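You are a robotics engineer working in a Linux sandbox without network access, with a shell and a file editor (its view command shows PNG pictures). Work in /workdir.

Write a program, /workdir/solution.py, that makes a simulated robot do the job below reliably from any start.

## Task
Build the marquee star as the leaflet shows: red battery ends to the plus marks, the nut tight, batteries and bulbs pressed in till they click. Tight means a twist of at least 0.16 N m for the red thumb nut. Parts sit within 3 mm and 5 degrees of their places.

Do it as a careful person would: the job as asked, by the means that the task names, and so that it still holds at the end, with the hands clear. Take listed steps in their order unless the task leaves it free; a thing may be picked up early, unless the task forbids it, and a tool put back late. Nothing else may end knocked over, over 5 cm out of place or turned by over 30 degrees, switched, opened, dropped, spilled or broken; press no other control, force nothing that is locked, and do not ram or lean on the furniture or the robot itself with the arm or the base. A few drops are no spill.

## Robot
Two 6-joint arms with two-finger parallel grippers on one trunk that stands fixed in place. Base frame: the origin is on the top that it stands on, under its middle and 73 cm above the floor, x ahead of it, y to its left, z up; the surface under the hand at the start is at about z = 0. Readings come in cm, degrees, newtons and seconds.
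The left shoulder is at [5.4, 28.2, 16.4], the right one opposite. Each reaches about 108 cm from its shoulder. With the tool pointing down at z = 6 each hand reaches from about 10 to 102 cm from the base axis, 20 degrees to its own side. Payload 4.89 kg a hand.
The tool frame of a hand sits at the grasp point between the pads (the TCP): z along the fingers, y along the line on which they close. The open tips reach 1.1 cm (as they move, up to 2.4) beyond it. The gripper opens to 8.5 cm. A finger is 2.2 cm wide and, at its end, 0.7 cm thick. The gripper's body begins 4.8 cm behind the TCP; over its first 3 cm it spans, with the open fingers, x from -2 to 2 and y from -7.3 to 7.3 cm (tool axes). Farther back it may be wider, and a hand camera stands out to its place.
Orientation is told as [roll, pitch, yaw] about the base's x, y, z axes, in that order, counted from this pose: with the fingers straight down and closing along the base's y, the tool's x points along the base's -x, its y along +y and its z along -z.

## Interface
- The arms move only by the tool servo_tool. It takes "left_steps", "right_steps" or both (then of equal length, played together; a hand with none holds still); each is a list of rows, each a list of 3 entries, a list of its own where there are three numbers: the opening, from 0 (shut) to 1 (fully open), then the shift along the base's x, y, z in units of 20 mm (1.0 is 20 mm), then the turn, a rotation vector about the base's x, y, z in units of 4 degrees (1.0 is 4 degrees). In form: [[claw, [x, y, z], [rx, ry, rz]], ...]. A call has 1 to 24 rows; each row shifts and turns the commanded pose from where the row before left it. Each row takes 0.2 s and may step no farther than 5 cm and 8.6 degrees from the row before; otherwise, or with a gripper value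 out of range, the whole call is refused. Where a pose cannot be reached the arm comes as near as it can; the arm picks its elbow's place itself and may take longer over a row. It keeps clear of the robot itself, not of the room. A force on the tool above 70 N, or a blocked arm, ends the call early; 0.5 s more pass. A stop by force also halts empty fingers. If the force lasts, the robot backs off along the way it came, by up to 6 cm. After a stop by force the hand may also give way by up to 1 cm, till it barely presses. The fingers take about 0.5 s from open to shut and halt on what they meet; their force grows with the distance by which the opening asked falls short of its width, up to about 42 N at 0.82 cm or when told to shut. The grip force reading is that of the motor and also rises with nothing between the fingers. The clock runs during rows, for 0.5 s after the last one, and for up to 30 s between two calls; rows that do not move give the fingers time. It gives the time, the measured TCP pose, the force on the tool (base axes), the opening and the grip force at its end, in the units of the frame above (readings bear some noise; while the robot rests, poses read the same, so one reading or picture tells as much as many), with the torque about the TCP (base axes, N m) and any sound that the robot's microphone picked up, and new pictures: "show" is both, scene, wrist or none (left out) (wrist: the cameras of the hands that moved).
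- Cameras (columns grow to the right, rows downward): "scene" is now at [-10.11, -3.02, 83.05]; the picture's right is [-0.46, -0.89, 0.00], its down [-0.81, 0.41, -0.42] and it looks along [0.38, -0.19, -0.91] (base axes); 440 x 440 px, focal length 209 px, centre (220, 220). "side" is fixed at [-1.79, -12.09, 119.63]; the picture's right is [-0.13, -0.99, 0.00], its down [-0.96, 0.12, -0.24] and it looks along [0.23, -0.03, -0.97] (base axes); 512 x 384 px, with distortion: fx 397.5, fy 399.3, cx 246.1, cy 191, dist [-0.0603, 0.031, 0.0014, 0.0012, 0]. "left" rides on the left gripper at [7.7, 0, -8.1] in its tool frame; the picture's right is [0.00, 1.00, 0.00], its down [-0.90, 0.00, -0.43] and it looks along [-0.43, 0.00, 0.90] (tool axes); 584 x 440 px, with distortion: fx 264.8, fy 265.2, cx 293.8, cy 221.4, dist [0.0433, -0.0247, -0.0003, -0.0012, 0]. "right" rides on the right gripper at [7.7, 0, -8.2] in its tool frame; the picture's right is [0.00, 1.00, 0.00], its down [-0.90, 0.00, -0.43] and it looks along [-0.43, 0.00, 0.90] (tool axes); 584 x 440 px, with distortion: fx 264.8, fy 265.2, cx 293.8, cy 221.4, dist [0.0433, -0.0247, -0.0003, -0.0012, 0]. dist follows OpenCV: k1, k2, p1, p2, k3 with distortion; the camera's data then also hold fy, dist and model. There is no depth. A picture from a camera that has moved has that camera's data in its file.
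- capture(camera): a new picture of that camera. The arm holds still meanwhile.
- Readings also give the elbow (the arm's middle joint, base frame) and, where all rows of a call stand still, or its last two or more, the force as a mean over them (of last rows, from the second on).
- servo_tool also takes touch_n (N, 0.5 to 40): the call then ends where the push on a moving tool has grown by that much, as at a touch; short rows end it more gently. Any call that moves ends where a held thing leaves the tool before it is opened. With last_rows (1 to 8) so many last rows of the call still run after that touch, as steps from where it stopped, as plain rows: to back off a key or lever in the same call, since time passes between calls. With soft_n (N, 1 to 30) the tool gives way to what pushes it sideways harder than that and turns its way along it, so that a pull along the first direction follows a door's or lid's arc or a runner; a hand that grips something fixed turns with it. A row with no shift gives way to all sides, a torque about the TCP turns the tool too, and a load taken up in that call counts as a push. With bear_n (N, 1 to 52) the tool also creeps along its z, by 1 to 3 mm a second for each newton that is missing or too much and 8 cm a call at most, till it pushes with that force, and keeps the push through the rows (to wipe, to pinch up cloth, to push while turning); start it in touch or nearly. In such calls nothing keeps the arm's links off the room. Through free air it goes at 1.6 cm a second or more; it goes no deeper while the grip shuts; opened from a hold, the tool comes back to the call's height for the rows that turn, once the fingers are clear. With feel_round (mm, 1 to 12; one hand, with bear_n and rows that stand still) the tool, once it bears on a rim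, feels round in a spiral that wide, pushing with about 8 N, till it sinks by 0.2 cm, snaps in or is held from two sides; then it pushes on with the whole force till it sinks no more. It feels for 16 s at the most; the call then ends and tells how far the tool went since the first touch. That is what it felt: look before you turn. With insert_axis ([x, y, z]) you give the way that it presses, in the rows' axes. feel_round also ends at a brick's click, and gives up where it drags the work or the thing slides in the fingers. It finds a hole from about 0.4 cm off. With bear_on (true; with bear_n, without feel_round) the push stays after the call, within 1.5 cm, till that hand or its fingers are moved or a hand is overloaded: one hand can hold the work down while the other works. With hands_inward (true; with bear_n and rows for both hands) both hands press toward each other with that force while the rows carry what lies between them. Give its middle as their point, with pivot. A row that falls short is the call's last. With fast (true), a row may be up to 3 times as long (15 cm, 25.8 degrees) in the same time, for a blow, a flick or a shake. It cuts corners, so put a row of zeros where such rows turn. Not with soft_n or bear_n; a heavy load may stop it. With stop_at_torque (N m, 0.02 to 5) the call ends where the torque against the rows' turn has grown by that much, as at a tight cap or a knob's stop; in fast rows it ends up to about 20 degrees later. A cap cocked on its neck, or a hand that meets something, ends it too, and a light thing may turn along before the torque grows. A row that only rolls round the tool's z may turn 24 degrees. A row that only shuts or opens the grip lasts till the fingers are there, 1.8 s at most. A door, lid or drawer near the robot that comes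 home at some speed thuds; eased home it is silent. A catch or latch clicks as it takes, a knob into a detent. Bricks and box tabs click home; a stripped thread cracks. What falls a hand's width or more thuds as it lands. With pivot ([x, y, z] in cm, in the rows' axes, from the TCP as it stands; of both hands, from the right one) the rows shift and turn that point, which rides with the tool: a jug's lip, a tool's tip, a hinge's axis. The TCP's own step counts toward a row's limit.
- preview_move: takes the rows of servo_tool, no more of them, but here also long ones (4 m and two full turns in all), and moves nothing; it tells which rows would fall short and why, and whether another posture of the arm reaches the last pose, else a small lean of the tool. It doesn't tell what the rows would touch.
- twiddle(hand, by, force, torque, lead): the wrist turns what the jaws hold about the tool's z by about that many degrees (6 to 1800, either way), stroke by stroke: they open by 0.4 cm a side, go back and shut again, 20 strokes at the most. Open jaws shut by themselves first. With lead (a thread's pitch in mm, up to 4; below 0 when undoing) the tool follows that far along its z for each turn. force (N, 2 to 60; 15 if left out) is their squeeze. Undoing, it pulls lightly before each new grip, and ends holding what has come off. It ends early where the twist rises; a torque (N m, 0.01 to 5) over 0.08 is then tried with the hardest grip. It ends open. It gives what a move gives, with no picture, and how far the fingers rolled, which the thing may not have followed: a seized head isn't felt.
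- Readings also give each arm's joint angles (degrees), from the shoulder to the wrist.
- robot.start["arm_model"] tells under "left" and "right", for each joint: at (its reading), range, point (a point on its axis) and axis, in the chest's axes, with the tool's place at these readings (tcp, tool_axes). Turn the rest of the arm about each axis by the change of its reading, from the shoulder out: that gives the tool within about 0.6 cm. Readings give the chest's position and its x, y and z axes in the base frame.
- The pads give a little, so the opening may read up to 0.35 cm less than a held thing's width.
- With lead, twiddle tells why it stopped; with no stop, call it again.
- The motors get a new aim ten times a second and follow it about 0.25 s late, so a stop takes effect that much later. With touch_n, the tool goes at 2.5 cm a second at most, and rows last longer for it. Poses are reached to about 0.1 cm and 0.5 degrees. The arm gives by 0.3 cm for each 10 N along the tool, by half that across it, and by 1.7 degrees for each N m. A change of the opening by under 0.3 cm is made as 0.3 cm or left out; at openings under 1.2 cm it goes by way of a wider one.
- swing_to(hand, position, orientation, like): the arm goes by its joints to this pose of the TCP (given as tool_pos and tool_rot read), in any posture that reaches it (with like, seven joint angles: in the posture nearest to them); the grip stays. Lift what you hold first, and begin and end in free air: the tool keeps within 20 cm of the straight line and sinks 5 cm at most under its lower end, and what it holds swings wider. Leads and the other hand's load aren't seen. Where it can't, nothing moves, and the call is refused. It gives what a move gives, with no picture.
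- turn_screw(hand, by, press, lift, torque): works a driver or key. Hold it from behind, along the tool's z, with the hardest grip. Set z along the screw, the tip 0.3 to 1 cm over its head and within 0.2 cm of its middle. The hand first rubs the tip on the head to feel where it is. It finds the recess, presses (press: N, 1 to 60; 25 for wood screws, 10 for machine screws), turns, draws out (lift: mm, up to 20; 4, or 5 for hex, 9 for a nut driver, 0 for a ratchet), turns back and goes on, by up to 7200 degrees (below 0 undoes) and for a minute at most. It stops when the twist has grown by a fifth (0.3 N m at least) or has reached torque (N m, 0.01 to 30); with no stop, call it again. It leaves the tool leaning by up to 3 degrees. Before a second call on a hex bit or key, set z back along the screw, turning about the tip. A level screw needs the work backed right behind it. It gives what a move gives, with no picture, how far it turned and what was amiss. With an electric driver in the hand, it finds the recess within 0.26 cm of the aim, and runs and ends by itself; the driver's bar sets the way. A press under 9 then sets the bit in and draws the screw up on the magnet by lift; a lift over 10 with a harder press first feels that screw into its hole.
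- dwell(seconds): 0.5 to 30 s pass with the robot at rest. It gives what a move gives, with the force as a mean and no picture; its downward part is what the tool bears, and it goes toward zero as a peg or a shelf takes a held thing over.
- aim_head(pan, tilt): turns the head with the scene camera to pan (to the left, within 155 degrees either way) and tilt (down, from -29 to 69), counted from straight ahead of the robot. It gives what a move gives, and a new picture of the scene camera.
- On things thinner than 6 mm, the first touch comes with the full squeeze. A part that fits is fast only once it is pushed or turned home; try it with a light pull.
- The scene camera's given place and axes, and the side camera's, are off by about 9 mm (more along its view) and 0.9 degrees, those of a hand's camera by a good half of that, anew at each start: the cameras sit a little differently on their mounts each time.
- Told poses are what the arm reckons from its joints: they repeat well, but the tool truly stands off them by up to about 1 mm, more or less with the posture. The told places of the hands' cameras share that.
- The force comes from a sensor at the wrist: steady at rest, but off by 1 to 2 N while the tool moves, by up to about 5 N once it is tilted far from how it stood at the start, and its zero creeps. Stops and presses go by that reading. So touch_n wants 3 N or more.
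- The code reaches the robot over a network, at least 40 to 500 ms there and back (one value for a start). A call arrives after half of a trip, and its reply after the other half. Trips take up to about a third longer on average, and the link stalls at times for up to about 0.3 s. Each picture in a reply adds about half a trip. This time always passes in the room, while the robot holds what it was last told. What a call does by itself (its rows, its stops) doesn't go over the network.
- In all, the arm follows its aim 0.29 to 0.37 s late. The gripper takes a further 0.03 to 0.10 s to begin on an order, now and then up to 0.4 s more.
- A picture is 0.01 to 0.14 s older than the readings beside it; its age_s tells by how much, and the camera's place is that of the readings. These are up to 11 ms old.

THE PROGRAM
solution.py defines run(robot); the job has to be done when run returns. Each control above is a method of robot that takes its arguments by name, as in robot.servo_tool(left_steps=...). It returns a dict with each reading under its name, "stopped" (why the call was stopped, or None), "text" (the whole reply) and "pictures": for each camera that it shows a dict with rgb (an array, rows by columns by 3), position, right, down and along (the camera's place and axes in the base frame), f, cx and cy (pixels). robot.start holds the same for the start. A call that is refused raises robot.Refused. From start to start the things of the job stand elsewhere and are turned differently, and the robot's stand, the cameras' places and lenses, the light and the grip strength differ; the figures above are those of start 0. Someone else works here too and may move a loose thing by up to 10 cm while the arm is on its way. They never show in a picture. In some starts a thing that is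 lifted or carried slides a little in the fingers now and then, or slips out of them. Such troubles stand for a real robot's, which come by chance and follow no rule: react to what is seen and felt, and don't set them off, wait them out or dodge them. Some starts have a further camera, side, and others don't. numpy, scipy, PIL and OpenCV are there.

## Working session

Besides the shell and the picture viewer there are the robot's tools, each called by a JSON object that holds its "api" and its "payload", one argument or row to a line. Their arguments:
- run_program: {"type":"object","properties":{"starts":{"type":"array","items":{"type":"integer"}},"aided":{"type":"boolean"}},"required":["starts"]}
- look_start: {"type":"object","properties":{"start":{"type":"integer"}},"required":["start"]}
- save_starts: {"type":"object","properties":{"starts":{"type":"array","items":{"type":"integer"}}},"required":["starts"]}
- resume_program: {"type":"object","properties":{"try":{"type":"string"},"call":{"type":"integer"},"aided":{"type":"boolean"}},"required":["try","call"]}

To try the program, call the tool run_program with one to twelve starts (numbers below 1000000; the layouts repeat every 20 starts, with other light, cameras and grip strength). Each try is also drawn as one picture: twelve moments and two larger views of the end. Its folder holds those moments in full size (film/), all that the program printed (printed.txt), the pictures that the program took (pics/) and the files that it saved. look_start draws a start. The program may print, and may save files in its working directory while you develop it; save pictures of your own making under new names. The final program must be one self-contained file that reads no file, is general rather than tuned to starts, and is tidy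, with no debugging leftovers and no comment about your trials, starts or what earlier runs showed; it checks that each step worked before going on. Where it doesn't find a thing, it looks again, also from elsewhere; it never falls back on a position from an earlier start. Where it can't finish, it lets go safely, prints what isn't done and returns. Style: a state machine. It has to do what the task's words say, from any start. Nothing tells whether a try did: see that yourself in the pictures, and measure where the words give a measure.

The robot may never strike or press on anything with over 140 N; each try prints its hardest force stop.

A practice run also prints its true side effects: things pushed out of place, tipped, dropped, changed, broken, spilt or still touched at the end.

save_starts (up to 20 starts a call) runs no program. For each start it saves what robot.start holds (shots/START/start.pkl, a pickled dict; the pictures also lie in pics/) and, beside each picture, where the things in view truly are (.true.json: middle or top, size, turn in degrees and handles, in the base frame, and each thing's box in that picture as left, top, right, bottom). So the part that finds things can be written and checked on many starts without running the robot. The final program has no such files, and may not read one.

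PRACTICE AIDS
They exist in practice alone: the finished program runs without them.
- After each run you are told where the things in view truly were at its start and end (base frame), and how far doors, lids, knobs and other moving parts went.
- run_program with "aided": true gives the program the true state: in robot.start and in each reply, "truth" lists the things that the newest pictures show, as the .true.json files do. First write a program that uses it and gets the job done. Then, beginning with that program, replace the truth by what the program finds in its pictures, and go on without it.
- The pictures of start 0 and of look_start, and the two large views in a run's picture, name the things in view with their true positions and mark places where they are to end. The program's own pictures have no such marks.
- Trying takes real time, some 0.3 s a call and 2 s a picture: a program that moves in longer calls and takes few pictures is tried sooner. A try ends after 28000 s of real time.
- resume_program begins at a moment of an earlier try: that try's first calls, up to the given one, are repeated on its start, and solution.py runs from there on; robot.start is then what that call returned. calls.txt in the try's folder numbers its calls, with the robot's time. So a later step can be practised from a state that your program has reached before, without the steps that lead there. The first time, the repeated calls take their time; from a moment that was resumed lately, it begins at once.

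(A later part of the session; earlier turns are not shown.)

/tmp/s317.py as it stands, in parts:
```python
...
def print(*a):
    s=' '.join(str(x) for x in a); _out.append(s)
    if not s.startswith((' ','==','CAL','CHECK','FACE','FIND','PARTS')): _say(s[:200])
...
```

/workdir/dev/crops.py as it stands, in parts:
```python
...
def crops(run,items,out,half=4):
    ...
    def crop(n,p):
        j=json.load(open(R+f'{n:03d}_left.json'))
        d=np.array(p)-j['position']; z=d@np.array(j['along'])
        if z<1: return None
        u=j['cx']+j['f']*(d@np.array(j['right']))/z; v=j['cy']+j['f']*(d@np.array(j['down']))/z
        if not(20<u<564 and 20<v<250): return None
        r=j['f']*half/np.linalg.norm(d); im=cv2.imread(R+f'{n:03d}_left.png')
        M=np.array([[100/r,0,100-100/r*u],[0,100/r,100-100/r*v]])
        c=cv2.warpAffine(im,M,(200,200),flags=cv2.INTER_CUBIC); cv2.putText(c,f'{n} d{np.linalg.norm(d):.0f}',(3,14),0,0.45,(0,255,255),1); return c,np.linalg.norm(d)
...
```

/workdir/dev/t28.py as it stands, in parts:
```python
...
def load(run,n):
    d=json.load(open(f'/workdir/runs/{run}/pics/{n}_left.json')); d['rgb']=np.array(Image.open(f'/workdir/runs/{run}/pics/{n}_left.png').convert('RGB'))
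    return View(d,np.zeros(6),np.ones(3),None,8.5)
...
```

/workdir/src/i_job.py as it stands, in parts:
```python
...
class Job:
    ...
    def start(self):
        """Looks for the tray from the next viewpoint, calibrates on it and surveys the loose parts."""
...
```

{"api": "run_program", "payload": {
  "starts": [400,411,317,405,409,408],
  "aided": true
}}

```text
start 400: the program ran to its end; ended at 1240 s after 516 calls; force stops 0; side effects: none; picture: runs/054_start400/film.png
truly, at the start (base frame, cm): battery keeper middle [20.2, 10.5, 1.9], turned -90.0 degrees; star face middle [24.4, -63.1, 1.8], turned 93.0 degrees; glitter rosette middle [47.9, 1.5, 1.4], turned -110.0 degrees; teal battery middle [38.0, -10.6, 1.6], turned 167.0 degrees; teal battery middle [22.5, 20.5, 0.7], turned -47.0 degrees; red thumb nut middle [45.6, 14.0, 1.6], turned -40.0 degrees; red bulb middle [11.2, -3.7, 0.9], turned -80.0 degrees; red bulb middle [22.1, 0.9, 1.8], turned 172.0 degrees; red bulb middle [23.2, -3.2, 1.8], turned 99.0 degrees; red bulb middle [40.1, 6.1, 1.8], turned 25.0 degrees; red bulb middle [10.4, -0.3, 0.9], turned 39.0 degrees; gold bulb middle [37.5, -4.9, 1.8], turned -113.0 degrees; gold bulb middle [25.4, 16.7, 0.9], turned 161.0 degrees; gold bulb middle [35.5, 22.7, 0.9], turned -175.0 degrees; gold bulb middle [18.5, 6.2, 1.8], turned 144.0 degrees; gold bulb middle [34.8, 11.5, 1.8], turned 174.0 degrees
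truly, at the end (base frame, cm): battery keeper middle [28.3, -27.0, 3.0], turned 91.0 degrees; star face middle [27.3, -27.7, 4.2], turned 126.0 degrees; glitter rosette middle [28.4, -27.0, 5.5], turned -136.0 degrees; teal battery middle [26.2, -27.0, 2.1], turned -90.0 degrees; teal battery middle [30.4, -27.0, 2.1], turned -91.0 degrees; red thumb nut middle [28.3, -27.0, 6.6], turned -110.0 degrees; red bulb middle [23.8, -23.8, 4.0], turned -89.0 degrees; red bulb middle [30.1, -21.7, 4.0], turned 76.0 degrees; red bulb middle [23.8, -30.3, 4.0], turned 78.0 degrees; red bulb middle [30.1, -32.3, 4.0], turned 76.0 degrees; red bulb middle [33.9, -27.0, 4.0], turned -149.0 degrees; gold bulb middle [20.8, -32.6, 4.0], turned -17.0 degrees; gold bulb middle [20.7, -21.5, 4.0], turned 88.0 degrees; gold bulb middle [37.7, -27.0, 4.0], turned 58.0 degrees; gold bulb middle [31.3, -36.0, 4.0], turned 75.0 degrees; gold bulb middle [31.2, -18.1, 4.0], turned 150.0 degrees
keeper: the right arm was stopped as it rose: the held thing left the tool
The star is built.
real 2160 sim 1239.9 calls 516 left [] 0

start 411: the program ran to its end; ended at 1581 s after 607 calls; force stops 0; side effects: none; picture: runs/054_start411/film.png
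truly, at the start (base frame, cm): battery keeper middle [25.2, 15.5, 1.9], turned -90.0 degrees; star face middle [29.1, -56.3, 1.8], turned 114.0 degrees; glitter rosette middle [41.5, 28.5, 0.5], turned 168.0 degrees; teal battery middle [19.9, 2.7, 1.6], turned 64.0 degrees; teal battery middle [27.0, 0.1, 1.6], turned 72.0 degrees; red thumb nut middle [30.6, 20.9, 0.9], turned 102.0 degrees; red bulb middle [37.6, 22.1, 0.9], turned 47.0 degrees; red bulb middle [47.7, 16.5, 1.8], turned -154.0 degrees; red bulb middle [42.8, 13.4, 1.8], turned -47.0 degrees; red bulb middle [48.7, -0.2, 1.8], turned -112.0 degrees; red bulb middle [33.1, 10.1, 1.8], turned 3.0 degrees; gold bulb middle [29.0, 26.4, 0.9], turned 84.0 degrees; gold bulb middle [22.4, 20.7, 1.3], turned 127.0 degrees; gold bulb middle [44.1, 7.1, 1.8], turned -79.0 degrees; gold bulb middle [43.9, 1.7, 1.8], turned -122.0 degrees; gold bulb middle [32.6, 15.7, 1.8], turned 152.0 degrees
truly, at the end (base frame, cm): battery keeper middle [33.2, -22.1, 3.0], turned -92.0 degrees; star face middle [32.3, -22.8, 4.2], turned 124.0 degrees; glitter rosette middle [33.3, -22.1, 5.5], turned 103.0 degrees; teal battery middle [35.4, -22.1, 2.1], turned -92.0 degrees; teal battery middle [31.2, -22.0, 2.1], turned -92.0 degrees; red thumb nut middle [33.3, -22.1, 6.6], turned 67.0 degrees; red bulb middle [35.2, -16.8, 4.0], turned 102.0 degrees; red bulb middle [28.8, -18.6, 4.0], turned 58.0 degrees; red bulb middle [34.8, -27.4, 4.0], turned 104.0 degrees; red bulb middle [28.6, -25.2, 4.0], turned 28.0 degrees; red bulb middle [38.9, -22.2, 4.0], turned 13.0 degrees; gold bulb middle [25.8, -16.3, 4.0], turned 74.0 degrees; gold bulb middle [36.5, -13.2, 4.0], turned 74.0 degrees; gold bulb middle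 [35.9, -31.1, 4.0], turned 44.0 degrees; gold bulb middle [25.5, -27.3, 4.0], turned 40.0 degrees; gold bulb middle [42.7, -22.4, 4.0], turned 28.0 degrees
second battery: the battery is not in its place
second battery: the battery is not in its place
The star is built.
real 2753 sim 1580.5 calls 607 left [] 0

start 317: the program ran to its end; ended at 1463 s after 528 calls; force stops 0; side effects: none; picture: runs/054_start317/film.png
truly, at the start (base frame, cm): battery keeper middle [25.2, 15.5, 1.9], turned -90.0 degrees; star face middle [34.1, -59.8, 1.8], turned -60.0 degrees; glitter rosette middle [47.6, 3.0, 1.4], turned -140.0 degrees; teal battery middle [25.6, 9.7, 1.6], turned -9.0 degrees; teal battery middle [22.2, 19.8, 1.6], turned 0.0 degrees; red thumb nut middle [48.0, 28.8, 0.7], turned 132.0 degrees; red bulb middle [44.7, -3.8, 1.8], turned 91.0 degrees; red bulb middle [28.8, 21.7, 0.9], turned 49.0 degrees; red bulb middle [15.5, -1.5, 0.9], turned -111.0 degrees; red bulb middle [51.2, 15.1, 1.8], turned 44.0 degrees; red bulb middle [18.4, 6.7, 0.9], turned 169.0 degrees; gold bulb middle [45.2, 9.8, 1.8], turned 18.0 degrees; gold bulb middle [37.4, 25.6, 0.9], turned 62.0 degrees; gold bulb middle [43.5, 26.2, 0.9], turned 72.0 degrees; gold bulb middle [31.9, 4.5, 1.8], turned 157.0 degrees; gold bulb middle [26.5, 26.3, 0.9], turned 141.0 degrees
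truly, at the end (base frame, cm): battery keeper middle [33.3, -21.8, 3.0], turned -90.0 degrees; star face middle [34.6, -21.9, 4.2], turned -90.0 degrees; glitter rosette middle [33.3, -21.9, 5.5], turned -171.0 degrees; teal battery middle [31.2, -21.9, 2.1], turned -90.0 degrees; teal battery middle [35.4, -21.9, 2.1], turned -91.0 degrees; red thumb nut middle [33.3, -21.9, 6.6], turned 29.0 degrees; red bulb middle [28.8, -18.6, 4.0], turned 60.0 degrees; red bulb middle [35.1, -16.6, 4.0], turned 104.0 degrees; red bulb middle [28.8, -25.1, 4.0], turned -141.0 degrees; red bulb middle [35.0, -27.2, 4.0], turned 89.0 degrees; red bulb middle [38.9, -21.9, 4.0], turned 150.0 degrees; gold bulb middle [25.7, -27.4, 4.0], turned 75.0 degrees; gold bulb middle [36.2, -30.8, 4.0], turned 103.0 degrees; gold bulb middle [25.8, -16.3, 4.0], turned 106.0 degrees; gold bulb middle [36.3, -13.0, 4.0], turned 105.0 degrees; gold bulb middle [42.7, -21.9, 4.0], turned 45.0 degrees
The star is built.
real 2253 sim 1463.0 calls 528 left [] 0

start 405: the program ran to its end; ended at 1466 s after 601 calls; force stops 1, the hardest at 70 N; side effects: none; picture: runs/054_start405/film.png
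truly, at the start (base frame, cm): battery keeper middle [25.2, 25.5, 1.9], turned -90.0 degrees; star face middle [29.4, -48.5, 1.8], turned 106.0 degrees; glitter rosette middle [40.3, 11.4, 1.4], turned -177.0 degrees; teal battery middle [18.5, 17.9, 1.3], turned 164.0 degrees; teal battery middle [15.0, 0.2, 0.7], turned 57.0 degrees; red thumb nut middle [28.2, 11.1, 1.6], turned 54.0 degrees; red bulb middle [27.1, 29.9, 1.8], turned 99.0 degrees; red bulb middle [43.4, 35.2, 0.9], turned -174.0 degrees; red bulb middle [36.5, 23.6, 1.8], turned 169.0 degrees; red bulb middle [47.5, 8.5, 1.8], turned 55.0 degrees; red bulb middle [46.6, 28.8, 1.8], turned 135.0 degrees; gold bulb middle [31.0, 33.3, 0.9], turned -82.0 degrees; gold bulb middle [49.8, 31.1, 1.2], turned 125.0 degrees; gold bulb middle [41.8, 27.5, 1.8], turned -84.0 degrees; gold bulb middle [52.7, 16.5, 1.8], turned -98.0 degrees; gold bulb middle [21.6, 10.6, 1.8], turned -119.0 degrees
truly, at the end (base frame, cm): battery keeper middle [33.2, -11.9, 3.0], turned -90.0 degrees; star face middle [32.3, -12.7, 4.2], turned 126.0 degrees; glitter rosette middle [33.2, -11.9, 5.5], turned 157.0 degrees; teal battery middle [35.3, -11.9, 2.1], turned -91.0 degrees; teal battery middle [31.1, -11.9, 2.1], turned -91.0 degrees; red thumb nut middle [33.2, -11.9, 6.6], turned 4.0 degrees; red bulb middle [38.8, -11.9, 4.0], turned 90.0 degrees; red bulb middle [28.7, -8.6, 4.0], turned 90.0 degrees; red bulb middle [35.0, -6.6, 4.0], turned 72.0 degrees; red bulb middle [28.7, -15.2, 4.0], turned 61.0 degrees; red bulb middle [35.0, -17.2, 4.0], turned 114.0 degrees; gold bulb middle [25.6, -6.4, 4.0], turned 89.0 degrees; gold bulb middle [36.2, -3.0, 4.0], turned -47.0 degrees; gold bulb middle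 [42.6, -11.9, 4.0], turned 14.0 degrees; gold bulb middle [36.1, -20.9, 4.0], turned 88.0 degrees; gold bulb middle [25.6, -17.4, 4.0], turned 13.0 degrees
keeper: the right arm was stopped as it rose: the held thing left the tool
gold bulb 5: the fingers met something above the gold bulb
The star is built.
real 2484 sim 1465.5 calls 601 left [] 0

start 409: the program ran to its end; ended at 1326 s after 487 calls; force stops 0; side effects: none; picture: runs/054_start409/film.png
truly, at the start (base frame, cm): battery keeper middle [25.2, 15.5, 1.9], turned -90.0 degrees; star face middle [30.6, -55.6, 1.8], turned 103.0 degrees; glitter rosette middle [26.0, 10.5, 1.4], turned -105.0 degrees; teal battery middle [18.8, -12.9, 0.7], turned 93.0 degrees; teal battery middle [18.5, 23.6, 0.7], turned 51.0 degrees; red thumb nut middle [39.7, 1.5, 1.6], turned 1.0 degrees; red bulb middle [45.3, 0.7, 1.8], turned 94.0 degrees; red bulb middle [40.5, 23.6, 0.9], turned 47.0 degrees; red bulb middle [38.7, 27.6, 0.9], turned 115.0 degrees; red bulb middle [31.7, 23.0, 0.9], turned 34.0 degrees; red bulb middle [44.6, 14.7, 1.8], turned 111.0 degrees; gold bulb middle [42.8, 21.7, 0.9], turned 112.0 degrees; gold bulb middle [48.3, 22.8, 0.9], turned 100.0 degrees; gold bulb middle [26.2, 2.5, 1.8], turned -117.0 degrees; gold bulb middle [34.8, 25.6, 0.9], turned 159.0 degrees; gold bulb middle [47.3, 8.8, 1.8], turned -119.0 degrees
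truly, at the end (base frame, cm): battery keeper middle [33.2, -22.0, 3.0], turned -92.0 degrees; star face middle [32.2, -22.6, 4.2], turned 124.0 degrees; glitter rosette middle [33.2, -22.0, 5.5], turned -96.0 degrees; teal battery middle [35.3, -22.0, 2.1], turned -91.0 degrees; teal battery middle [31.1, -21.9, 2.1], turned -91.0 degrees; red thumb nut middle [33.2, -22.0, 6.6], turned -93.0 degrees; red bulb middle [28.8, -18.5, 4.0], turned 58.0 degrees; red bulb middle [38.8, -22.1, 4.0], turned 56.0 degrees; red bulb middle [35.1, -16.7, 4.0], turned 74.0 degrees; red bulb middle [34.8, -27.3, 4.0], turned -107.0 degrees; red bulb middle [28.6, -25.1, 4.0], turned 28.0 degrees; gold bulb middle [25.8, -16.2, 4.0], turned -43.0 degrees; gold bulb middle [42.6, -22.2, 4.0], turned -30.0 degrees; gold bulb middle [25.5, -27.3, 4.0], turned 100.0 degrees; gold bulb middle [36.4, -13.1, 4.0], turned 106.0 degrees; gold bulb middle [35.9, -31.0, 4.0], turned 108.0 degrees
The star is built.
real 2190 sim 1325.6 calls 487 left [] 0

start 408: the program ran to its end; ended at 1364 s after 538 calls; force stops 0; side effects: none; picture: runs/054_start408/film.png
truly, at the start (base frame, cm): battery keeper middle [20.2, 5.5, 1.9], turned -90.0 degrees; star face middle [24.9, -64.4, 1.8], turned 95.0 degrees; glitter rosette middle [45.9, 8.2, 1.4], turned 87.0 degrees; teal battery middle [28.4, 3.2, 1.6], turned 154.0 degrees; teal battery middle [14.9, 2.9, 1.6], turned -92.0 degrees; red thumb nut middle [38.2, 1.5, 1.6], turned 20.0 degrees; red bulb middle [37.6, -7.0, 1.8], turned 37.0 degrees; red bulb middle [22.5, 14.2, 0.9], turned 85.0 degrees; red bulb middle [47.5, -6.8, 1.8], turned 63.0 degrees; red bulb middle [14.1, -1.4, 1.3], turned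 120.0 degrees; red bulb middle [41.2, -10.1, 1.8], turned -62.0 degrees; gold bulb middle [36.7, 10.8, 1.3], turned 136.0 degrees; gold bulb middle [44.4, -2.7, 1.8], turned 26.0 degrees; gold bulb middle [44.1, 2.8, 1.8], turned -28.0 degrees; gold bulb middle [29.7, 13.8, 0.9], turned 58.0 degrees; gold bulb middle [13.1, -15.4, 0.9], turned -159.0 degrees
truly, at the end (base frame, cm): battery keeper middle [28.1, -32.0, 3.0], turned -88.0 degrees; star face middle [27.1, -32.7, 4.2], turned 127.0 degrees; glitter rosette middle [28.1, -32.0, 5.5], turned 89.0 degrees; teal battery middle [30.2, -32.0, 2.1], turned -90.0 degrees; teal battery middle [26.0, -32.0, 2.2], turned -91.0 degrees; red thumb nut middle [28.1, -32.0, 6.6], turned -49.0 degrees; red bulb middle [29.9, -37.3, 4.0], turned 101.0 degrees; red bulb middle [23.5, -28.8, 4.0], turned 61.0 degrees; red bulb middle [33.7, -31.9, 4.0], turned 61.0 degrees; red bulb middle [29.7, -26.6, 4.0], turned 105.0 degrees; red bulb middle [23.6, -35.3, 4.0], turned 78.0 degrees; gold bulb middle [30.9, -23.0, 4.0], turned 31.0 degrees; gold bulb middle [37.5, -31.9, 4.0], turned 0.0 degrees; gold bulb middle [20.5, -37.6, 4.0], turned 74.0 degrees; gold bulb middle [31.1, -40.9, 4.0], turned 106.0 degrees; gold bulb middle [20.4, -26.6, 4.0], turned 47.0 degrees
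The star is built.
real 2317 sim 1364.3 calls 538 left [] 0
```

```bash
cd /workdir; for s in 400 405; do echo "=== $s"; sed -n '/keeper:take/,/keeper:check/p' runs/054_start$s/log.txt | cut -c1-330 | head -48; done; echo; grep -n -B8 -A6 -i "overload\|above 70\|70 N\|force on the tool was" runs/054_start405/log.txt | cut -c1-330 | head -60
```

```text
=== 400
== keeper:take [89 174.5]
    [93 183.3] {'touch_n': 4.0} [20.21, 10.58, 3.83] F [0.1, 0.1, 0.1] w 2.68 
    [94 184.4] servo_t [20.22, 10.52, 3.88] F [-0.1, -2.7, 1.4] w 1.8 
== keeper:pull_off [94 184.4]
    [98 196.8] {'touch_n': 4.0} [20.18, -13.89, 3.33] F [-1.1, -0.9, 1.0] w 1.43 stopped in row 18 (right hand): touch
    [99 199.0] {'bear_n': 35} [20.2, -13.82, 3.32] F [-9.6, -1.7, 33.0] w 1.12 
    [101 202.5] servo_t [20.12, -13.93, 4.92] F [-0.9, 0.1, -0.1] w 1.36 stopped in row 4 (right hand): the held thing left the tool; the commanded pose is now the measured one
keeper: the right arm was stopped as it rose: the held thing left the tool
== keeper:recover [101 202.5]
== keeper:lay_aside [105 213.5]
    [108 225.0] {'touch_n': 3.0} [46.01, 21.85, 3.03] F [0.2, 0.2, 0.1] w 1.8 
    [109 226.1] {'touch_n': 3.0} [46.0, 21.83, 2.51] F [0.4, 0.1, 0.5] w 1.8 
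    [110 227.2] servo_t [46.0, 21.83, 2.5] F [0.1, 0.0, 0.3] w 2.55 
== keeper:locate [111 229.2]
  part [46.   21.9   0.19] [-0.76  0.64  0.  ] 0.8 true [46.0, 21.8, 0.2] err [-0.    0.1  -0.01] tilt 0 yaw 50.0 z [0.0, 0.5]
== keeper:take [115 239.1]
    [119 247.0] {'touch_n': 4.0} [45.98, 21.81, 2.43] F [0.7, 0.0, 0.2] w 3.28 
    [120 248.3] servo_t [45.98, 21.81, 2.44] F [0.5, -0.2, 0.7] w 1.8 
== keeper:lift [120 248.3]
== keeper:fit [121 250.5]
  inhand [124] [-0.06  0.08  2.21] [ 1. -0. -0.] moved [-0.06  0.08 -0.09] 0.0 s 0.6 lean,yaw 0.0 0.0 true [28.1, -26.9, 8.8] err [ 0.06  0.08 -0.04] tilt 0 yaw 90.0 z [8.5, 9.0]
  TRACK [ 0.04 -0.04  0.  ] -0.07
    [126 264.5] {'touch_n': 4.0} [28.12, -27.07, 5.77] F [0.1, -0.4, 1.9] w 1.8 stopped in row 24 (left hand): touch
    [127 268.5] {'bear_n': 8, 'feel_round': 4} [28.22, -26.97, 5.19] F [0.2, 0.1, 1.1] w 1.8 the left tool went since the first touch: [0.11, 0.08, -0.55] | stopped in row 1 (left hand): it sank and bears again, or is held from two sides; the commanded pose is now the measured one
    [128 269.5] {'touch_n': 9.0} [28.22, -26.99, 5.19] F [0.3, 0.3, 0.6] w 1.8 
    [129 270.6] servo_t [28.22, -26.99, 5.19] F [0.0, 0.0, 0.3] w 2.29 
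== keeper:secure [130 272.7]
    [133 280.6] {'touch_n': 4.0} [28.25, -27.05, 5.62] F [0.2, -0.4, 1.5] w 1.28 stopped in row 14 (left hand): touch
CHECK top keeper -0.018415779131725873
  TRACK [ 0.06 -0.03  0.  ] -0.04
CHECK askew 0.0
== keeper:check [137 286.7]
=== 405
== keeper:take [85 198.8]
    [89 207.8] {'touch_n': 4.0} [23.43, 25.44, 4.17] F [0.2, 0.3, 0.7] w 3.28 
    [90 209.1] servo_t [23.43, 25.44, 4.17] F [-0.6, 0.2, 2.8] w 1.8 
== keeper:pull_off [90 209.1]
    [94 222.1] {'touch_n': 4.0} [25.18, 0.88, 3.36] F [0.2, 0.2, 0.6] w 1.44 stopped in row 18 (right hand): touch
    [95 224.3] {'bear_n': 35} [25.18, 1.05, 3.35] F [-8.9, -3.5, 36.4] w 1.16 
    [97 227.9] servo_t [25.21, 0.91, 3.7] F [0.6, 0.3, -0.1] w 1.44 stopped in row 3 (right hand): the held thing left the tool; the commanded pose is now the measured one
keeper: the right arm was stopped as it rose: the held thing left the tool
== keeper:recover [97 227.9]
== keeper:lay_aside [101 239.1]
    [104 249.1] {'touch_n': 3.0} [44.69, 21.08, 3.89] F [-0.3, 0.1, 0.8] w 1.8 
    [105 250.3] {'touch_n': 3.0} [44.71, 21.09, 3.37] F [-0.1, -0.1, 0.6] w 1.8 
    [106 251.5] servo_t [44.7, 21.09, 3.36] F [0.1, -0.1, 0.8] w 2.6 
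== keeper:locate [107 253.6]
  part [46.02 19.88  1.11] [-0.76  0.64  0.  ] 0.73 true [46.0, 20.0, 1.1] err [ 0.02 -0.12  0.01] tilt 0 yaw -130.0 z [0.9, 1.4]
== keeper:take [110 258.6]
    [114 267.2] {'touch_n': 4.0} [46.05, 19.91, 3.29] F [-0.4, 0.5, 0.9] w 3.32 
    [115 268.5] servo_t [46.06, 19.91, 3.37] F [-0.6, 0.1, 2.3] w 1.8 
== keeper:lift [115 268.5]
== keeper:fit [116 270.7]
  inhand [118] [ 0.03 -0.04  2.27] [ 1. -0. -0.] moved [ 0.03 -0.04 -0.04] 0.0 s 0.57 lean,yaw 0.0 -0.0 true [33.0, -12.0, 8.7] err [ 0.06 -0.09 -0.02] tilt 0 yaw -90.0 z [8.5, 9.0]
  TRACK [-0.09  0.02  0.  ] 0.24
    [120 282.8] {'touch_n': 4.0} [33.08, -12.01, 5.21] F [-0.3, 0.8, 3.7] w 1.8 
    [121 284.0] servo_t [33.08, -12.0, 5.13] F [-0.3, 0.0, 1.1] w 2.28 
== keeper:secure [122 286.3]
    [125 294.1] {'touch_n': 4.0} [33.09, -12.08, 5.68] F [-0.3, 0.4, 0.7] w 1.28 stopped in row 12 (left hand): touch
CHECK top keeper 0.008900764215016732
  TRACK [-0.1  0.   0. ] 0.24
CHECK askew 0.4099006855088021
== keeper:check [129 300.6]

86-    [151 356.2] {'touch_n': 4.0} [30.67, -48.24, 3.87] F [-0.1, 0.4, 0.8] w 4.36 
87-    [152 357.5] servo_t [30.67, -48.24, 3.88] F [0.5, 0.5, 0.4] w 2.76 
88-== star face:lift [152 357.5]
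89-== star face:fit [153 360.1]
90-FACE (array([ 33.26, -12.  ,   8.89]), array([ 0.39, -0.1 , -0.11]))
91-    [156 372.0] {'touch_n': 4.0} [33.12, -11.94, 6.85] F [0.5, -0.2, -0.5] w 2.76 stopped in row 21 (right hand): touch
92-FACE (array([ 33.17, -11.99,   4.6 ]), array([-1.04,  1.58, -0.21]))
93-    [159 376.3] {'touch_n': 4.0} [33.1, -11.94, 6.87] F [0.4, 0.1, -0.3] w 2.76 stopped in row 4 (right hand): touch
94:    [160 391.8] {'bear_n': 8, 'feel_round': 4} [33.37, -12.16, 6.06] F [1.1, 0.8, 1.5] w 2.72 the right tool went since the first touch: [0.24, -0.2, -0.6] | stopped in row 1 (right hand): the force on the tool passed its limit at 70 N (the readings are from after the stop); the commanded pose is now the measured one
95-    [161 392.8] {'touch_n': 9.0} [33.33, -12.16, 6.17] F [-0.1, -0.1, -0.5] w 2.72 
96-    [162 394.0] servo_t [33.33, -12.16, 6.18] F [0.1, 0.2, -0.1] w 3.48 
97-== star face:secure [163 396.3]
98-== star face:check [163 396.3]
99-FACE (array([ 33.39, -12.2 ,   3.73]), array([ 0.4 ,  0.01, -0.73]))
100-  goal [ 33.39 -12.2    3.69] true [32.2, -12.9, 4.2] err [ 1.19  0.7  -0.51] tilt 0 yaw 125.0 z [3.4, 5.1]
```

```bash
cd /workdir && for s in 400 411 317 402 405 408 409 413 415 417 418 328; do python - $s <<'P'
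import sys,glob,re
s=sys.argv[1]; d=f'runs/053_start{s}'
r=sorted(int(re.findall(r'(\d+)_right',f)[0]) for f in glob.glob(d+'/pics/*_right.json'))
C=[(int(l.split()[0]),float(l.split()[1]),l.split()[3]) for l in open(d+'/calls.txt')]
print(s,r)
lo,hi=r[-6],r[-1]
print('   ',' '.join(f"{n}{'*' if n in r else ''}:{t-C[i-1][1]:.1f}" for i,(n,t,k) in enumerate(C) if lo<=n<=hi and k!='preview_move'))
P
done; echo; grep -l "passed its limit" runs/*/log.txt; for f in runs/0{2,3,4,5}*/log.txt; do sed -n '/star face:fit/,/star face:secure/p' $f | grep -c feel_round; done | sort | uniq -c
```

```text
400 [0, 154, 156, 159, 161, 163, 166, 168, 169, 176, 179, 187, 188]
    168*:3.3 169*:1.8 170:2.1 172:4.8 173:1.7 174:3.5 175:1.6 176*:2.2 178:2.2 179*:3.1 180:1.9 182:4.1 183:1.6 185:2.9 186:1.1 187*:3.4 188*:1.1
411 [0, 168, 171, 173, 175, 177, 180, 182, 183, 190, 193, 201, 202]
    182*:5.8 183*:1.8 184:1.9 185:3.8 186:1.8 187:2.3 189:2.3 190*:3.3 191:2.1 193*:4.2 194:1.8 196:3.4 197:1.3 198:3.6 199:1.3 200:2.3 202*:3.9
317 [0, 139, 141, 144, 146, 148, 151, 153, 154, 161, 168, 169]
    151*:2.1 152:2.5 154*:4.7 155:2.3 156:2.7 157:18.9 158:1.3 159:2.4 160:2.5 162:2.5 163:3.4 164:2.2 166:4.9 167:2.1 169*:3.7
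402 [0, 175, 177, 179, 181, 184, 186, 188, 189, 196, 203, 204]
    187:4.6 188*:1.6 189*:3.5 190:1.0 191:2.0 193:2.1 194:3.0 195:1.8 197:4.2 198:1.5 200:3.1 201:1.1 202:3.2 203*:1.0 204*:2.1
405 [0, 224, 226, 229, 231, 233, 235, 237, 238, 245, 248, 257, 258]
    237*:1.6 238*:3.8 239:1.3 240:2.3 242:2.3 243:3.1 244:2.1 246:3.0 247:1.8 249:2.9 250:1.2 251:3.5 252:1.2 253:2.3 255:4.0 256:1.7 257*:2.6 258*:63.3
408 [0, 303, 306, 308, 310, 312, 314, 316, 317, 324, 327, 335, 336]
    316*:3.2 317*:2.1 319:3.9 320:1.8 322:2.7 323:1.3 324*:3.5 325:1.3 326:2.3 328:4.9 329:1.7 330:2.9 331:61.5 332:60.6 333:34.3 334:2.3 336*:2.3
409 [0, 187, 189, 191, 194, 196, 198, 200, 201, 208, 212, 220, 222]
    200*:2.5 202:5.0 203:2.0 204:3.9 205:1.4 206:2.4 208*:2.4 209:3.3 210:2.2 212*:3.4 213:2.1 215:3.6 216:1.5 217:3.6 218:1.4 219:2.5 221:4.3 222*:1.8
413 [0, 141, 143, 146, 148, 150, 153, 155, 156, 163, 170, 171]
    153*:1.9 154:2.1 156*:4.8 157:1.8 158:2.4 159:4.3 160:0.9 161:1.2 162:2.2 164:2.2 165:3.3 166:1.9 168:3.2 169:1.7 171*:4.2
415 [0, 165, 168, 170, 172, 174, 177, 179, 180, 193, 194, 201, 202]
    179*:3.5 180*:1.9 181:2.3 183:4.0 184:2.0 185:3.6 186:1.3 187:2.3 189:2.4 190:3.1 191:2.1 193*:4.1 194*:1.8 196:3.1 197:1.2 198:3.5 199:1.3 200:2.2 202*:5.3
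417 [0, 144, 146, 148, 151, 153, 155, 158, 159, 166, 172, 174]
    155*:2.3 157:4.5 158*:1.9 159*:2.5 160:13.4 161:1.0 162:1.3 163:2.2 165:2.3 166*:3.3 167:2.0 169:4.7 170:1.8 172*:3.5 173:1.3 174*:3.4
418 [0, 143, 145, 147, 150, 152, 154, 156, 158, 164, 166, 169, 178, 179]
    159:3.0 160:1.1 161:3.3 162:1.7 163:2.1 165:3.6 166*:1.7 167:2.2 168:2.7 169*:1.3 170:7.2 171:1.3 172:5.2 173:1.3 174:4.7 175:1.7 177:5.1 178*:5.5 179*:1.1
328 [0, 171, 174, 176, 178, 180, 183, 185, 186, 193, 196, 204, 205]
    185*:1.7 186*:2.2 188:5.5 189:1.7 190:3.5 191:1.8 192:2.1 194:2.2 195:3.1 196*:1.9 198:3.8 199:1.6 201:2.5 202:1.1 203:3.4 204*:1.1 205*:2.1

runs/012_start6/log.txt
runs/042_start328/log.txt
runs/054_start405/log.txt
     22 0
     10 1
      1 2
```

```bash
cd /workdir && python - <<'P'
import pickle
L=pickle.load(open('runs/054_start405/log.pkl','rb'))
for e in L:
    if e[0] in (159,160,161) and e[2]!='note': print(e[0],e[2],{k:v for k,v in e[3].items() if 'steps' not in k}); print(e[4]['text']); print()
P
grep -n -B6 -A3 "passed its limit" runs/012_start6/log.txt runs/042_start328/log.txt | cut -c1-300
for s in 400 411 317; do echo $s; awk '{d=$2-p; p=$2; if (d>6.5 || $4!="servo_tool" && $4!="preview_move") printf "%s:%.1f%s ", $1, d, ($4=="servo_tool"?"":"("$4")")}' runs/053_start$s/calls.txt; echo; done
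```

```text
159 servo_tool {'show': 'none', 'touch_n': 4.0}
t: 376.3
left_tool_pos: [38.01, 24.05, 84.97]
left_tool_rot: [0.0, -69.9, -0.1]
left_wrist_force: [-0.1, -2.8, 0.4]
left_moment: [0.13, 0.12, 0.34]
left_grip_width: 8.48
left_gripper_force: 0.2
left_joint angles: [21.0, -21.9, 0.0, 66.0, 112.7, 109.6, 7.5]
left_elbow: [-9.1, 47.01, 55.81]
right_tool_pos: [33.1, -11.94, 6.87]
right_tool_rot: [1.0, -1.5, 0.6]
right_wrist_force: [0.4, 0.1, -0.3]
right_moment: [0.0, 0.04, -0.01]
right_grip_width: 2.76
right_gripper_force: 36.2
right_joint angles: [28.5, 0.2, 0.0, 135.7, 137.7, 89.8, 27.9]
right_elbow: [5.81, -41.32, 58.9]
right joints allow a turn about the tool's z of: [140.0, -200.0]
chest position: [-0.0, -0.01, 16.41]
chest axes: [[1.0, 0.0, 0.0], [0.0, 1.0, 0.0], [0.0, 0.0, 1.0]]
head pan, tilt: [-14.6, 62.9]
stopped in row 4 (right hand): the force on the tool changed by as much as was asked; the commanded pose now lies on the row's line, as far along as the tool got

160 servo_tool {'show': 'none', 'bear_n': 8, 'feel_round': 4, 'insert_axis': [0, 0, -1]}
t: 391.8
left_tool_pos: [38.01, 24.05, 84.98]
left_tool_rot: [0.0, -69.9, -0.1]
left_wrist_force: [-0.3, -2.6, 0.7]
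left_mean force: [-0.2, -2.61, 0.31]
left_moment: [0.14, 0.14, 0.32]
left_grip_width: 8.48
left_gripper_force: 0.0
left_joint angles: [21.0, -21.9, 0.0, 66.0, 112.7, 109.6, 7.5]
left_elbow: [-9.1, 47.01, 55.81]
right_tool_pos: [33.37, -12.16, 6.06]
right_tool_rot: [-0.1, -1.5, 4.8]
right_wrist_force: [1.1, 0.8, 1.5]
right_mean force: [0.32, -0.46, 7.08]
right_moment: [0.04, 0.05, -0.07]
right_grip_width: 2.72
right_gripper_force: 37.1
right_joint angles: [28.6, 1.7, 0.0, 135.8, 138.7, 90.7, 23.8]
right_elbow: [6.7, -40.81, 58.9]
right joints allow a turn about the tool's z of: [150.0, -200.0]
the right tool went since the first touch: [0.24, -0.2, -0.6]
chest position: [-0.0, -0.01, 16.41]
chest axes: [[1.0, 0.0, 0.0], [0.0, 1.0, 0.0], [0.0, 0.0, 1.0]]
head pan, tilt: [-14.6, 62.9]
stops so far: 1, the hardest at 70 N
stopped in row 1 (right hand): the force on the tool passed its limit at 70 N (the readings are from after the stop); the commanded pose is now the measured one

161 servo_tool {'show': 'none', 'touch_n': 9.0}
t: 392.8
left_tool_pos: [38.01, 24.05, 84.98]
left_tool_rot: [0.0, -69.9, -0.1]
left_wrist_force: [-0.3, -2.7, 0.3]
left_moment: [0.13, 0.09, 0.33]
left_grip_width: 8.48
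left_gripper_force: 0.0
left_joint angles: [21.0, -21.9, 0.0, 66.0, 112.7, 109.6, 7.5]
left_elbow: [-9.1, 47.01, 55.81]
right_tool_pos: [33.33, -12.16, 6.17]
right_tool_rot: [-0.2, -1.4, 4.8]
right_wrist_force: [-0.1, -0.1, -0.5]
right_moment: [0.01, -0.02, -0.01]
right_grip_width: 2.72
right_gripper_force: 35.9
right_joint angles: [28.6, 1.5, 0.0, 135.6, 138.3, 90.7, 23.8]
right_elbow: [6.6, -40.91, 58.89]
right joints allow a turn about the tool's z of: [150.0, -200.0]
chest position: [-0.0, -0.01, 16.41]
chest axes: [[1.0, 0.0, 0.0], [0.0, 1.0, 0.0], [0.0, 0.0, 1.0]]
head pan, tilt: [-14.6, 62.9]
stops so far: 1, the hardest at 70 N

runs/012_start6/log.txt-30-    [56 83.1] servo_t [31.07, -30.08, 5.43] F [0.0, 0.9, 0.4] w 1.85 
runs/012_start6/log.txt-31-== first battery:secure [57 85.2]
runs/012_start6/log.txt-32-    [60 92.7] {'touch_n': 4.0} [31.06, -32.16, 5.88] F [0.0, 1.0, 1.0] w 0.0 stopped in row 12 (left hand): touch
runs/012_start6/log.txt-33-    [61 94.3] {'bear_n': 15} [31.07, -32.15, 5.83] F [-1.8, 4.9, 15.1] w 0.0 
runs/012_start6/log.txt-34-    [62 95.8] {'bear_n': 30} [31.08, -32.13, 5.81] F [-3.9, 10.0, 30.6] w 0.0 
runs/012_start6/log.txt-35-    [63 97.3] {'bear_n': 42} [31.09, -32.14, 5.8] F [-5.9, 13.9, 42.4] w 0.0 
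runs/012_start6/log.txt:36:    [64 98.9] {'bear_n': 52} [31.12, -32.29, 5.2] F [-0.9, 0.9, 1.8] w 0.0 heard: snap | stops so far: 1, the hardest at 119 N | stopped in row 4 (left hand): the force on the tool passed its limit at 119 N (the readings are from after the stop); the commanded pose is now 
runs/012_start6/log.txt-37-    [65 100.9] servo_t [31.13, -32.29, 10.18] F [-0.3, 0.6, -0.4] w 0.0 stops so far: 1, the hardest at 119 N
runs/012_start6/log.txt-38-== first battery:check [65 100.9]
runs/012_start6/log.txt-39-    [67 103.1] servo_t [36.94, -27.56, 11.58] F [-0.6, 0.3, -0.1] w 0.0 stops so far: 1, the hardest at 119 N
--
runs/042_start328/log.txt-69-== keeper:locate [103 191.6]
runs/042_start328/log.txt-70-  part [20.27  5.53  1.76] [ 1. -0.  0.] 0.67 
runs/042_start328/log.txt-71-== keeper:take [106 197.6]
runs/042_start328/log.txt-72-    [110 205.0] {'touch_n': 4.0} [20.3, 5.54, 3.7] F [-0.3, -0.5, 0.2] w 3.28 
runs/042_start328/log.txt-73-    [111 206.1] servo_t [20.3, 5.5, 3.75] F [-0.3, -1.1, 2.3] w 1.8 
runs/042_start328/log.txt-74-== keeper:pull_off [111 206.1]
runs/042_start328/log.txt:75:    [115 218.7] {'touch_n': 4.0} [20.29, -18.94, 3.35] F [-2.8, -0.7, 18.0] w 0.61 stopped in row 18 (right hand): the force on the tool passed its limit at 83 N (the readings are from after the stop); the commanded pose is now the measured one
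runs/042_start328/log.txt-76-    [116 220.2] {'bear_n': 35} [20.19, -18.98, 3.28] F [-7.8, -5.7, 34.3] w 0.0 
runs/042_start328/log.txt-77-    [118 223.8] servo_t [20.21, -19.0, 5.12] F [0.2, 0.6, -0.3] w 0.0 stopped in row 4 (right hand): the held thing left the tool; the commanded pose is now the measured one
runs/042_start328/log.txt-78-keeper: the right arm was stopped as it rose: the held thing left the tool
400
42:24.6(preview_move) 194:6.6 196:62.4(twiddle) 197:60.3(twiddle) 198:42.4(twiddle) 
411
31:20.4(preview_move) 40:10.2(preview_move) 71:7.8(preview_move) 221:7.4 223:64.3(twiddle) 224:61.1(twiddle) 225:42.2(twiddle) 246:7.0 392:6.7 
317
31:20.0(preview_move) 157:18.9 179:64.3(twiddle) 180:62.5(twiddle) 181:37.2(twiddle) 417:18.7 
```

```bash
cd /workdir && cat > solution.py <<'E'
def run(robot):
    print([l[:160] for l in robot.start["text"].split("\n") if l.startswith(("stop", "heard", "t:", "left_tool_pos", "right_tool_pos"))])
E
for s in 400 411 317; do echo $s; ls runs/053_start$s/pics/*_left.json | sed 's/.*\///; s/_left.json//' | head -45 | tr '\n' ' '; echo; awk '{d=$2-p; p=$2; if ($1>=40 && $1<=135) printf "%s:%.1f%s ", $1, d, ($4=="servo_tool"?"":"p")}' runs/053_start$s/calls.txt; echo; done
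```

```text
400
000 005 015 017 019 022 031 034 037 039 042 044 047 049 055 056 066 082 083 094 109 110 132 146 147 195 197 198 207 218 219 228 250 251 268 269 277 291 292 301 314 315 325 337 338 
40:0.2p 41:2.5 42:24.6p 43:5.6 44:1.5 45:1.6 46:1.1p 47:2.2 48:1.1 49:3.4 50:1.2 51:2.1 52:0.2p 53:4.7 54:1.4 55:5.6 56:1.4 57:1.5 58:2.2 59:0.2p 60:4.3 61:2.9 62:1.6 63:1.9 64:0.3p 65:4.4 66:1.6 67:0.7p 68:2.4 69:1.1 70:3.3 71:1.2 72:2.1 73:0.2p 74:5.6 75:1.1 76:1.4 77:5.6 78:1.2 79:1.1 80:2.1 81:0.2p 82:4.4 83:2.7 84:1.5 85:2.0 86:1.0p 87:4.2 88:1.6 89:2.0p 90:2.3 91:1.2 92:3.3 93:1.2 94:4.1 95:0.3p 96:3.7 97:4.3 98:1.5 99:2.5 100:2.2 101:0.1p 102:3.6 103:4.5 104:2.2 105:0.1p 106:5.0 107:1.3 108:5.4 109:3.9 110:1.0 111:1.5 112:2.2 113:0.1p 114:4.4 115:3.0 116:2.2 117:0.2p 118:2.1 119:1.6 120:0.7p 121:4.3 122:4.6 123:4.1 124:0.2p 125:2.8 126:0.4p 127:3.8 128:0.7p 129:4.6 130:0.8p 131:3.6 132:1.1p 133:4.6 134:1.4p 135:2.9 
411
000 005 008 011 014 017 022 025 027 030 032 035 037 040 043 044 047 050 052 056 057 069 083 085 087 090 092 095 096 107 127 128 149 160 161 208 211 212 222 232 233 249 250 259 278 
40:10.2p 41:4.5 42:1.9 43:0.9p 44:2.3 45:1.4 46:3.5 47:1.4 48:2.3 49:0.3p 50:5.7 51:1.8 52:1.7 53:5.8 54:1.4 55:1.3 56:2.4 57:0.3p 58:4.6 59:3.0 60:1.7 61:2.1 62:0.4p 63:3.9 64:2.0 65:2.1p 66:4.3 67:0.5p 68:2.5 69:0.4p 70:2.5 71:7.8p 72:4.4 73:1.9 74:1.1p 75:2.9 76:1.5 77:3.5 78:1.3 79:2.4 80:0.3p 81:5.8 82:1.6 83:1.6 84:5.7 85:1.2 86:1.8 87:2.3 88:0.4p 89:4.6 90:2.8 91:1.7 92:1.7 93:3.8 94:1.7 95:1.7 96:1.6 97:2.2 98:0.9p 99:4.1 100:1.9 101:2.1p 102:2.5 103:1.4 104:3.5 105:1.3 106:4.4 107:0.3p 108:4.0 109:4.4 110:1.7 111:2.8 112:2.3 113:0.3p 114:3.5 115:5.0 116:2.4 117:0.3p 118:5.1 119:1.7 120:5.8 121:1.3 122:2.3 123:0.3p 124:4.5 125:3.5 126:2.4 127:0.3p 128:2.3 129:1.9 130:0.8p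 131:4.3 132:4.8 133:4.3 134:0.3p 135:3.0 
317
000 005 007 010 013 016 021 024 026 029 031 034 036 039 042 043 053 069 070 082 096 098 119 131 132 176 178 179 188 201 202 212 228 229 237 250 251 261 276 277 291 293 301 315 316 
40:0.5p 41:5.1 42:2.0 43:5.8 44:1.3 45:1.5 46:2.5 47:0.5p 48:4.7 49:2.9 50:1.9 51:2.4 52:0.6p 53:4.4 54:2.1 55:1.5p 56:2.7 57:1.5 58:3.6 59:1.5 60:2.6 61:0.5p 62:5.9 63:1.3 64:1.8 65:6.0 66:1.6 67:1.5 68:2.5 69:0.5p 70:4.8 71:2.9 72:2.1 73:2.3 74:1.5p 75:4.5 76:2.2 77:2.7p 78:2.7 79:1.5 80:3.8 81:1.4 82:4.6 83:0.5p 84:4.1 85:4.6 86:2.3 87:2.9 88:2.4 89:0.5p 90:3.7 91:4.9 92:2.5 93:0.5p 94:5.3 95:1.8 96:5.9 97:1.5 98:2.5 99:0.5p 100:4.7 101:3.7 102:2.5 103:0.5p 104:2.5 105:2.0 106:0.9p 107:4.4 108:5.1 109:4.5 110:0.4p 111:3.0 112:1.0p 113:4.0 114:1.2p 115:4.9 116:1.4p 117:4.0 118:1.5p 119:4.8 120:1.9p 121:3.3 122:0.9p 123:2.5 124:2.2 125:0.9p 126:3.5 127:5.4 128:2.2 129:2.8 130:5.5 131:2.0 132:5.7 133:1.5 134:2.5 135:0.5p 
```

{"api": "resume_program", "payload": {
  "try": "053_start400",
  "call": 140
}}

```text
start 400: the program ran to its end; ended at 305 s after 0 calls; force stops 1, the hardest at 76 N; side effects: none; picture: runs/055_start400/film.png
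truly, at the start (base frame, cm): battery keeper middle [20.2, 10.5, 1.9], turned -90.0 degrees; star face middle [24.4, -63.1, 1.8], turned 93.0 degrees; glitter rosette middle [47.9, 1.5, 1.4], turned -110.0 degrees; teal battery middle [38.0, -10.6, 1.6], turned 167.0 degrees; teal battery middle [22.5, 20.5, 0.7], turned -47.0 degrees; red thumb nut middle [45.6, 14.0, 1.6], turned -40.0 degrees; red bulb middle [11.2, -3.7, 0.9], turned -80.0 degrees; red bulb middle [22.1, 0.9, 1.8], turned 172.0 degrees; red bulb middle [23.2, -3.2, 1.8], turned 99.0 degrees; red bulb middle [40.1, 6.1, 1.8], turned 25.0 degrees; red bulb middle [10.4, -0.3, 0.9], turned 39.0 degrees; gold bulb middle [37.5, -4.9, 1.8], turned -113.0 degrees; gold bulb middle [25.4, 16.7, 0.9], turned 161.0 degrees; gold bulb middle [35.5, 22.7, 0.9], turned -175.0 degrees; gold bulb middle [18.5, 6.2, 1.8], turned 144.0 degrees; gold bulb middle [34.8, 11.5, 1.8], turned 174.0 degrees
truly, at the end (base frame, cm): battery keeper middle [28.3, -26.9, 3.0], turned -90.0 degrees; star face middle [24.4, -63.1, 1.8], turned 93.0 degrees; glitter rosette middle [47.9, 1.5, 1.4], turned -110.0 degrees; teal battery middle [26.2, -27.0, 2.1], turned -91.0 degrees; teal battery middle [30.4, -27.0, 2.1], turned -89.0 degrees; red thumb nut middle [45.6, 14.0, 1.6], turned -40.0 degrees; red bulb middle [11.2, -3.7, 0.9], turned -80.0 degrees; red bulb middle [22.1, 0.9, 1.8], turned 173.0 degrees; red bulb middle [23.2, -3.2, 1.8], turned 98.0 degrees; red bulb middle [40.1, 6.1, 1.8], turned 26.0 degrees; red bulb middle [10.4, -0.3, 0.9], turned 39.0 degrees; gold bulb middle [37.5, -4.9, 1.8], turned -113.0 degrees; gold bulb middle [25.4, 16.7, 0.9], turned 161.0 degrees; gold bulb middle [35.5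, 22.7, 0.9], turned -175.0 degrees; gold bulb middle [18.5, 6.2, 1.8], turned 144.0 degrees; gold bulb middle [34.8, 11.5, 1.8], turned 174.0 degrees
['t: 305.1', 'left_tool_pos: [38.02, 24.05, 85.04]', 'right_tool_pos: [25.4, -62.99, 8.73]', 'stops so far: 1, the hardest at 76 N']
```

{"api": "resume_program", "payload": {
  "try": "053_start411",
  "call": 155
}}

```text
start 411: the program ran to its end; ended at 398 s after 0 calls; force stops 1, the hardest at 72 N; side effects: mq face is still touched; picture: runs/056_start411/film.png
truly, at the start (base frame, cm): battery keeper middle [25.2, 15.5, 1.9], turned -90.0 degrees; star face middle [29.1, -56.3, 1.8], turned 114.0 degrees; glitter rosette middle [41.5, 28.5, 0.5], turned 168.0 degrees; teal battery middle [19.9, 2.7, 1.6], turned 64.0 degrees; teal battery middle [27.0, 0.1, 1.6], turned 72.0 degrees; red thumb nut middle [30.6, 20.9, 0.9], turned 102.0 degrees; red bulb middle [37.6, 22.1, 0.9], turned 47.0 degrees; red bulb middle [47.7, 16.5, 1.8], turned -154.0 degrees; red bulb middle [42.8, 13.4, 1.8], turned -47.0 degrees; red bulb middle [48.7, -0.2, 1.8], turned -112.0 degrees; red bulb middle [33.1, 10.1, 1.8], turned 3.0 degrees; gold bulb middle [29.0, 26.4, 0.9], turned 84.0 degrees; gold bulb middle [22.4, 20.7, 1.3], turned 127.0 degrees; gold bulb middle [44.1, 7.1, 1.8], turned -79.0 degrees; gold bulb middle [43.9, 1.7, 1.8], turned -122.0 degrees; gold bulb middle [32.6, 15.7, 1.8], turned 152.0 degrees
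truly, at the end (base frame, cm): battery keeper middle [33.3, -22.0, 3.1], turned -89.0 degrees; star face middle [32.3, -22.8, 9.2], turned 126.0 degrees; glitter rosette middle [41.5, 28.5, 0.5], turned 168.0 degrees; teal battery middle [35.5, -22.0, 2.1], turned -91.0 degrees; teal battery middle [31.3, -22.0, 2.2], turned -90.0 degrees; red thumb nut middle [30.6, 20.9, 0.9], turned 102.0 degrees; red bulb middle [37.6, 22.1, 0.9], turned 47.0 degrees; red bulb middle [47.7, 16.4, 1.8], turned -153.0 degrees; red bulb middle [42.8, 13.4, 1.8], turned -48.0 degrees; red bulb middle [48.7, -0.2, 1.8], turned -111.0 degrees; red bulb middle [33.2, 10.1, 1.8], turned 3.0 degrees; gold bulb middle [29.0, 26.4, 0.9], turned 84.0 degrees; gold bulb middle [22.4, 20.7, 1.3], turned 127.0 degrees; gold bulb middle [44.1, 7.1, 1.8], turned -79.0 degrees; gold bulb middle [43.9, 1.7, 1.8], turned -122.0 degrees; gold bulb middle [32.6, 15.7, 1.8], turned 152.0 degrees
['t: 397.8', 'left_tool_pos: [37.97, 24.01, 84.96]', 'right_tool_pos: [33.45, -22.07, 11.28]', 'stops so far: 1, the hardest at 72 N']
```

{"api": "resume_program", "payload": {
  "try": "053_start317",
  "call": 130
}}

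```text
start 317: the program ran to its end; ended at 350 s after 0 calls; force stops 1, the hardest at 70 N; side effects: mq face is still touched; picture: runs/057_start317/film.png
truly, at the start (base frame, cm): battery keeper middle [25.2, 15.5, 1.9], turned -90.0 degrees; star face middle [34.1, -59.8, 1.8], turned -60.0 degrees; glitter rosette middle [47.6, 3.0, 1.4], turned -140.0 degrees; teal battery middle [25.6, 9.7, 1.6], turned -9.0 degrees; teal battery middle [22.2, 19.8, 1.6], turned 0.0 degrees; red thumb nut middle [48.0, 28.8, 0.7], turned 132.0 degrees; red bulb middle [44.7, -3.8, 1.8], turned 91.0 degrees; red bulb middle [28.8, 21.7, 0.9], turned 49.0 degrees; red bulb middle [15.5, -1.5, 0.9], turned -111.0 degrees; red bulb middle [51.2, 15.1, 1.8], turned 44.0 degrees; red bulb middle [18.4, 6.7, 0.9], turned 169.0 degrees; gold bulb middle [45.2, 9.8, 1.8], turned 18.0 degrees; gold bulb middle [37.4, 25.6, 0.9], turned 62.0 degrees; gold bulb middle [43.5, 26.2, 0.9], turned 72.0 degrees; gold bulb middle [31.9, 4.5, 1.8], turned 157.0 degrees; gold bulb middle [26.5, 26.3, 0.9], turned 141.0 degrees
truly, at the end (base frame, cm): battery keeper middle [33.2, -22.0, 3.0], turned -90.0 degrees; star face middle [34.5, -22.1, 9.3], turned -90.0 degrees; glitter rosette middle [47.6, 3.0, 1.4], turned -140.0 degrees; teal battery middle [31.1, -22.0, 2.2], turned -90.0 degrees; teal battery middle [35.3, -22.0, 2.1], turned -90.0 degrees; red thumb nut middle [48.0, 28.8, 0.7], turned 132.0 degrees; red bulb middle [44.7, -3.7, 1.8], turned 92.0 degrees; red bulb middle [28.8, 21.7, 0.9], turned 49.0 degrees; red bulb middle [15.5, -1.5, 0.9], turned -111.0 degrees; red bulb middle [51.2, 15.1, 1.8], turned 45.0 degrees; red bulb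 middle [18.4, 6.7, 0.9], turned 169.0 degrees; gold bulb middle [45.2, 9.8, 1.8], turned 18.0 degrees; gold bulb middle [37.4, 25.6, 0.9], turned 62.0 degrees; gold bulb middle [43.5, 26.2, 0.9], turned 72.0 degrees; gold bulb middle [31.9, 4.5, 1.8], turned 150.0 degrees; gold bulb middle [26.5, 26.3, 0.9], turned 141.0 degrees
['t: 349.1', 'left_tool_pos: [38.07, 24.04, 84.97]', 'right_tool_pos: [33.13, -22.11, 11.36]', 'stops so far: 1, the hardest at 70 N']
```

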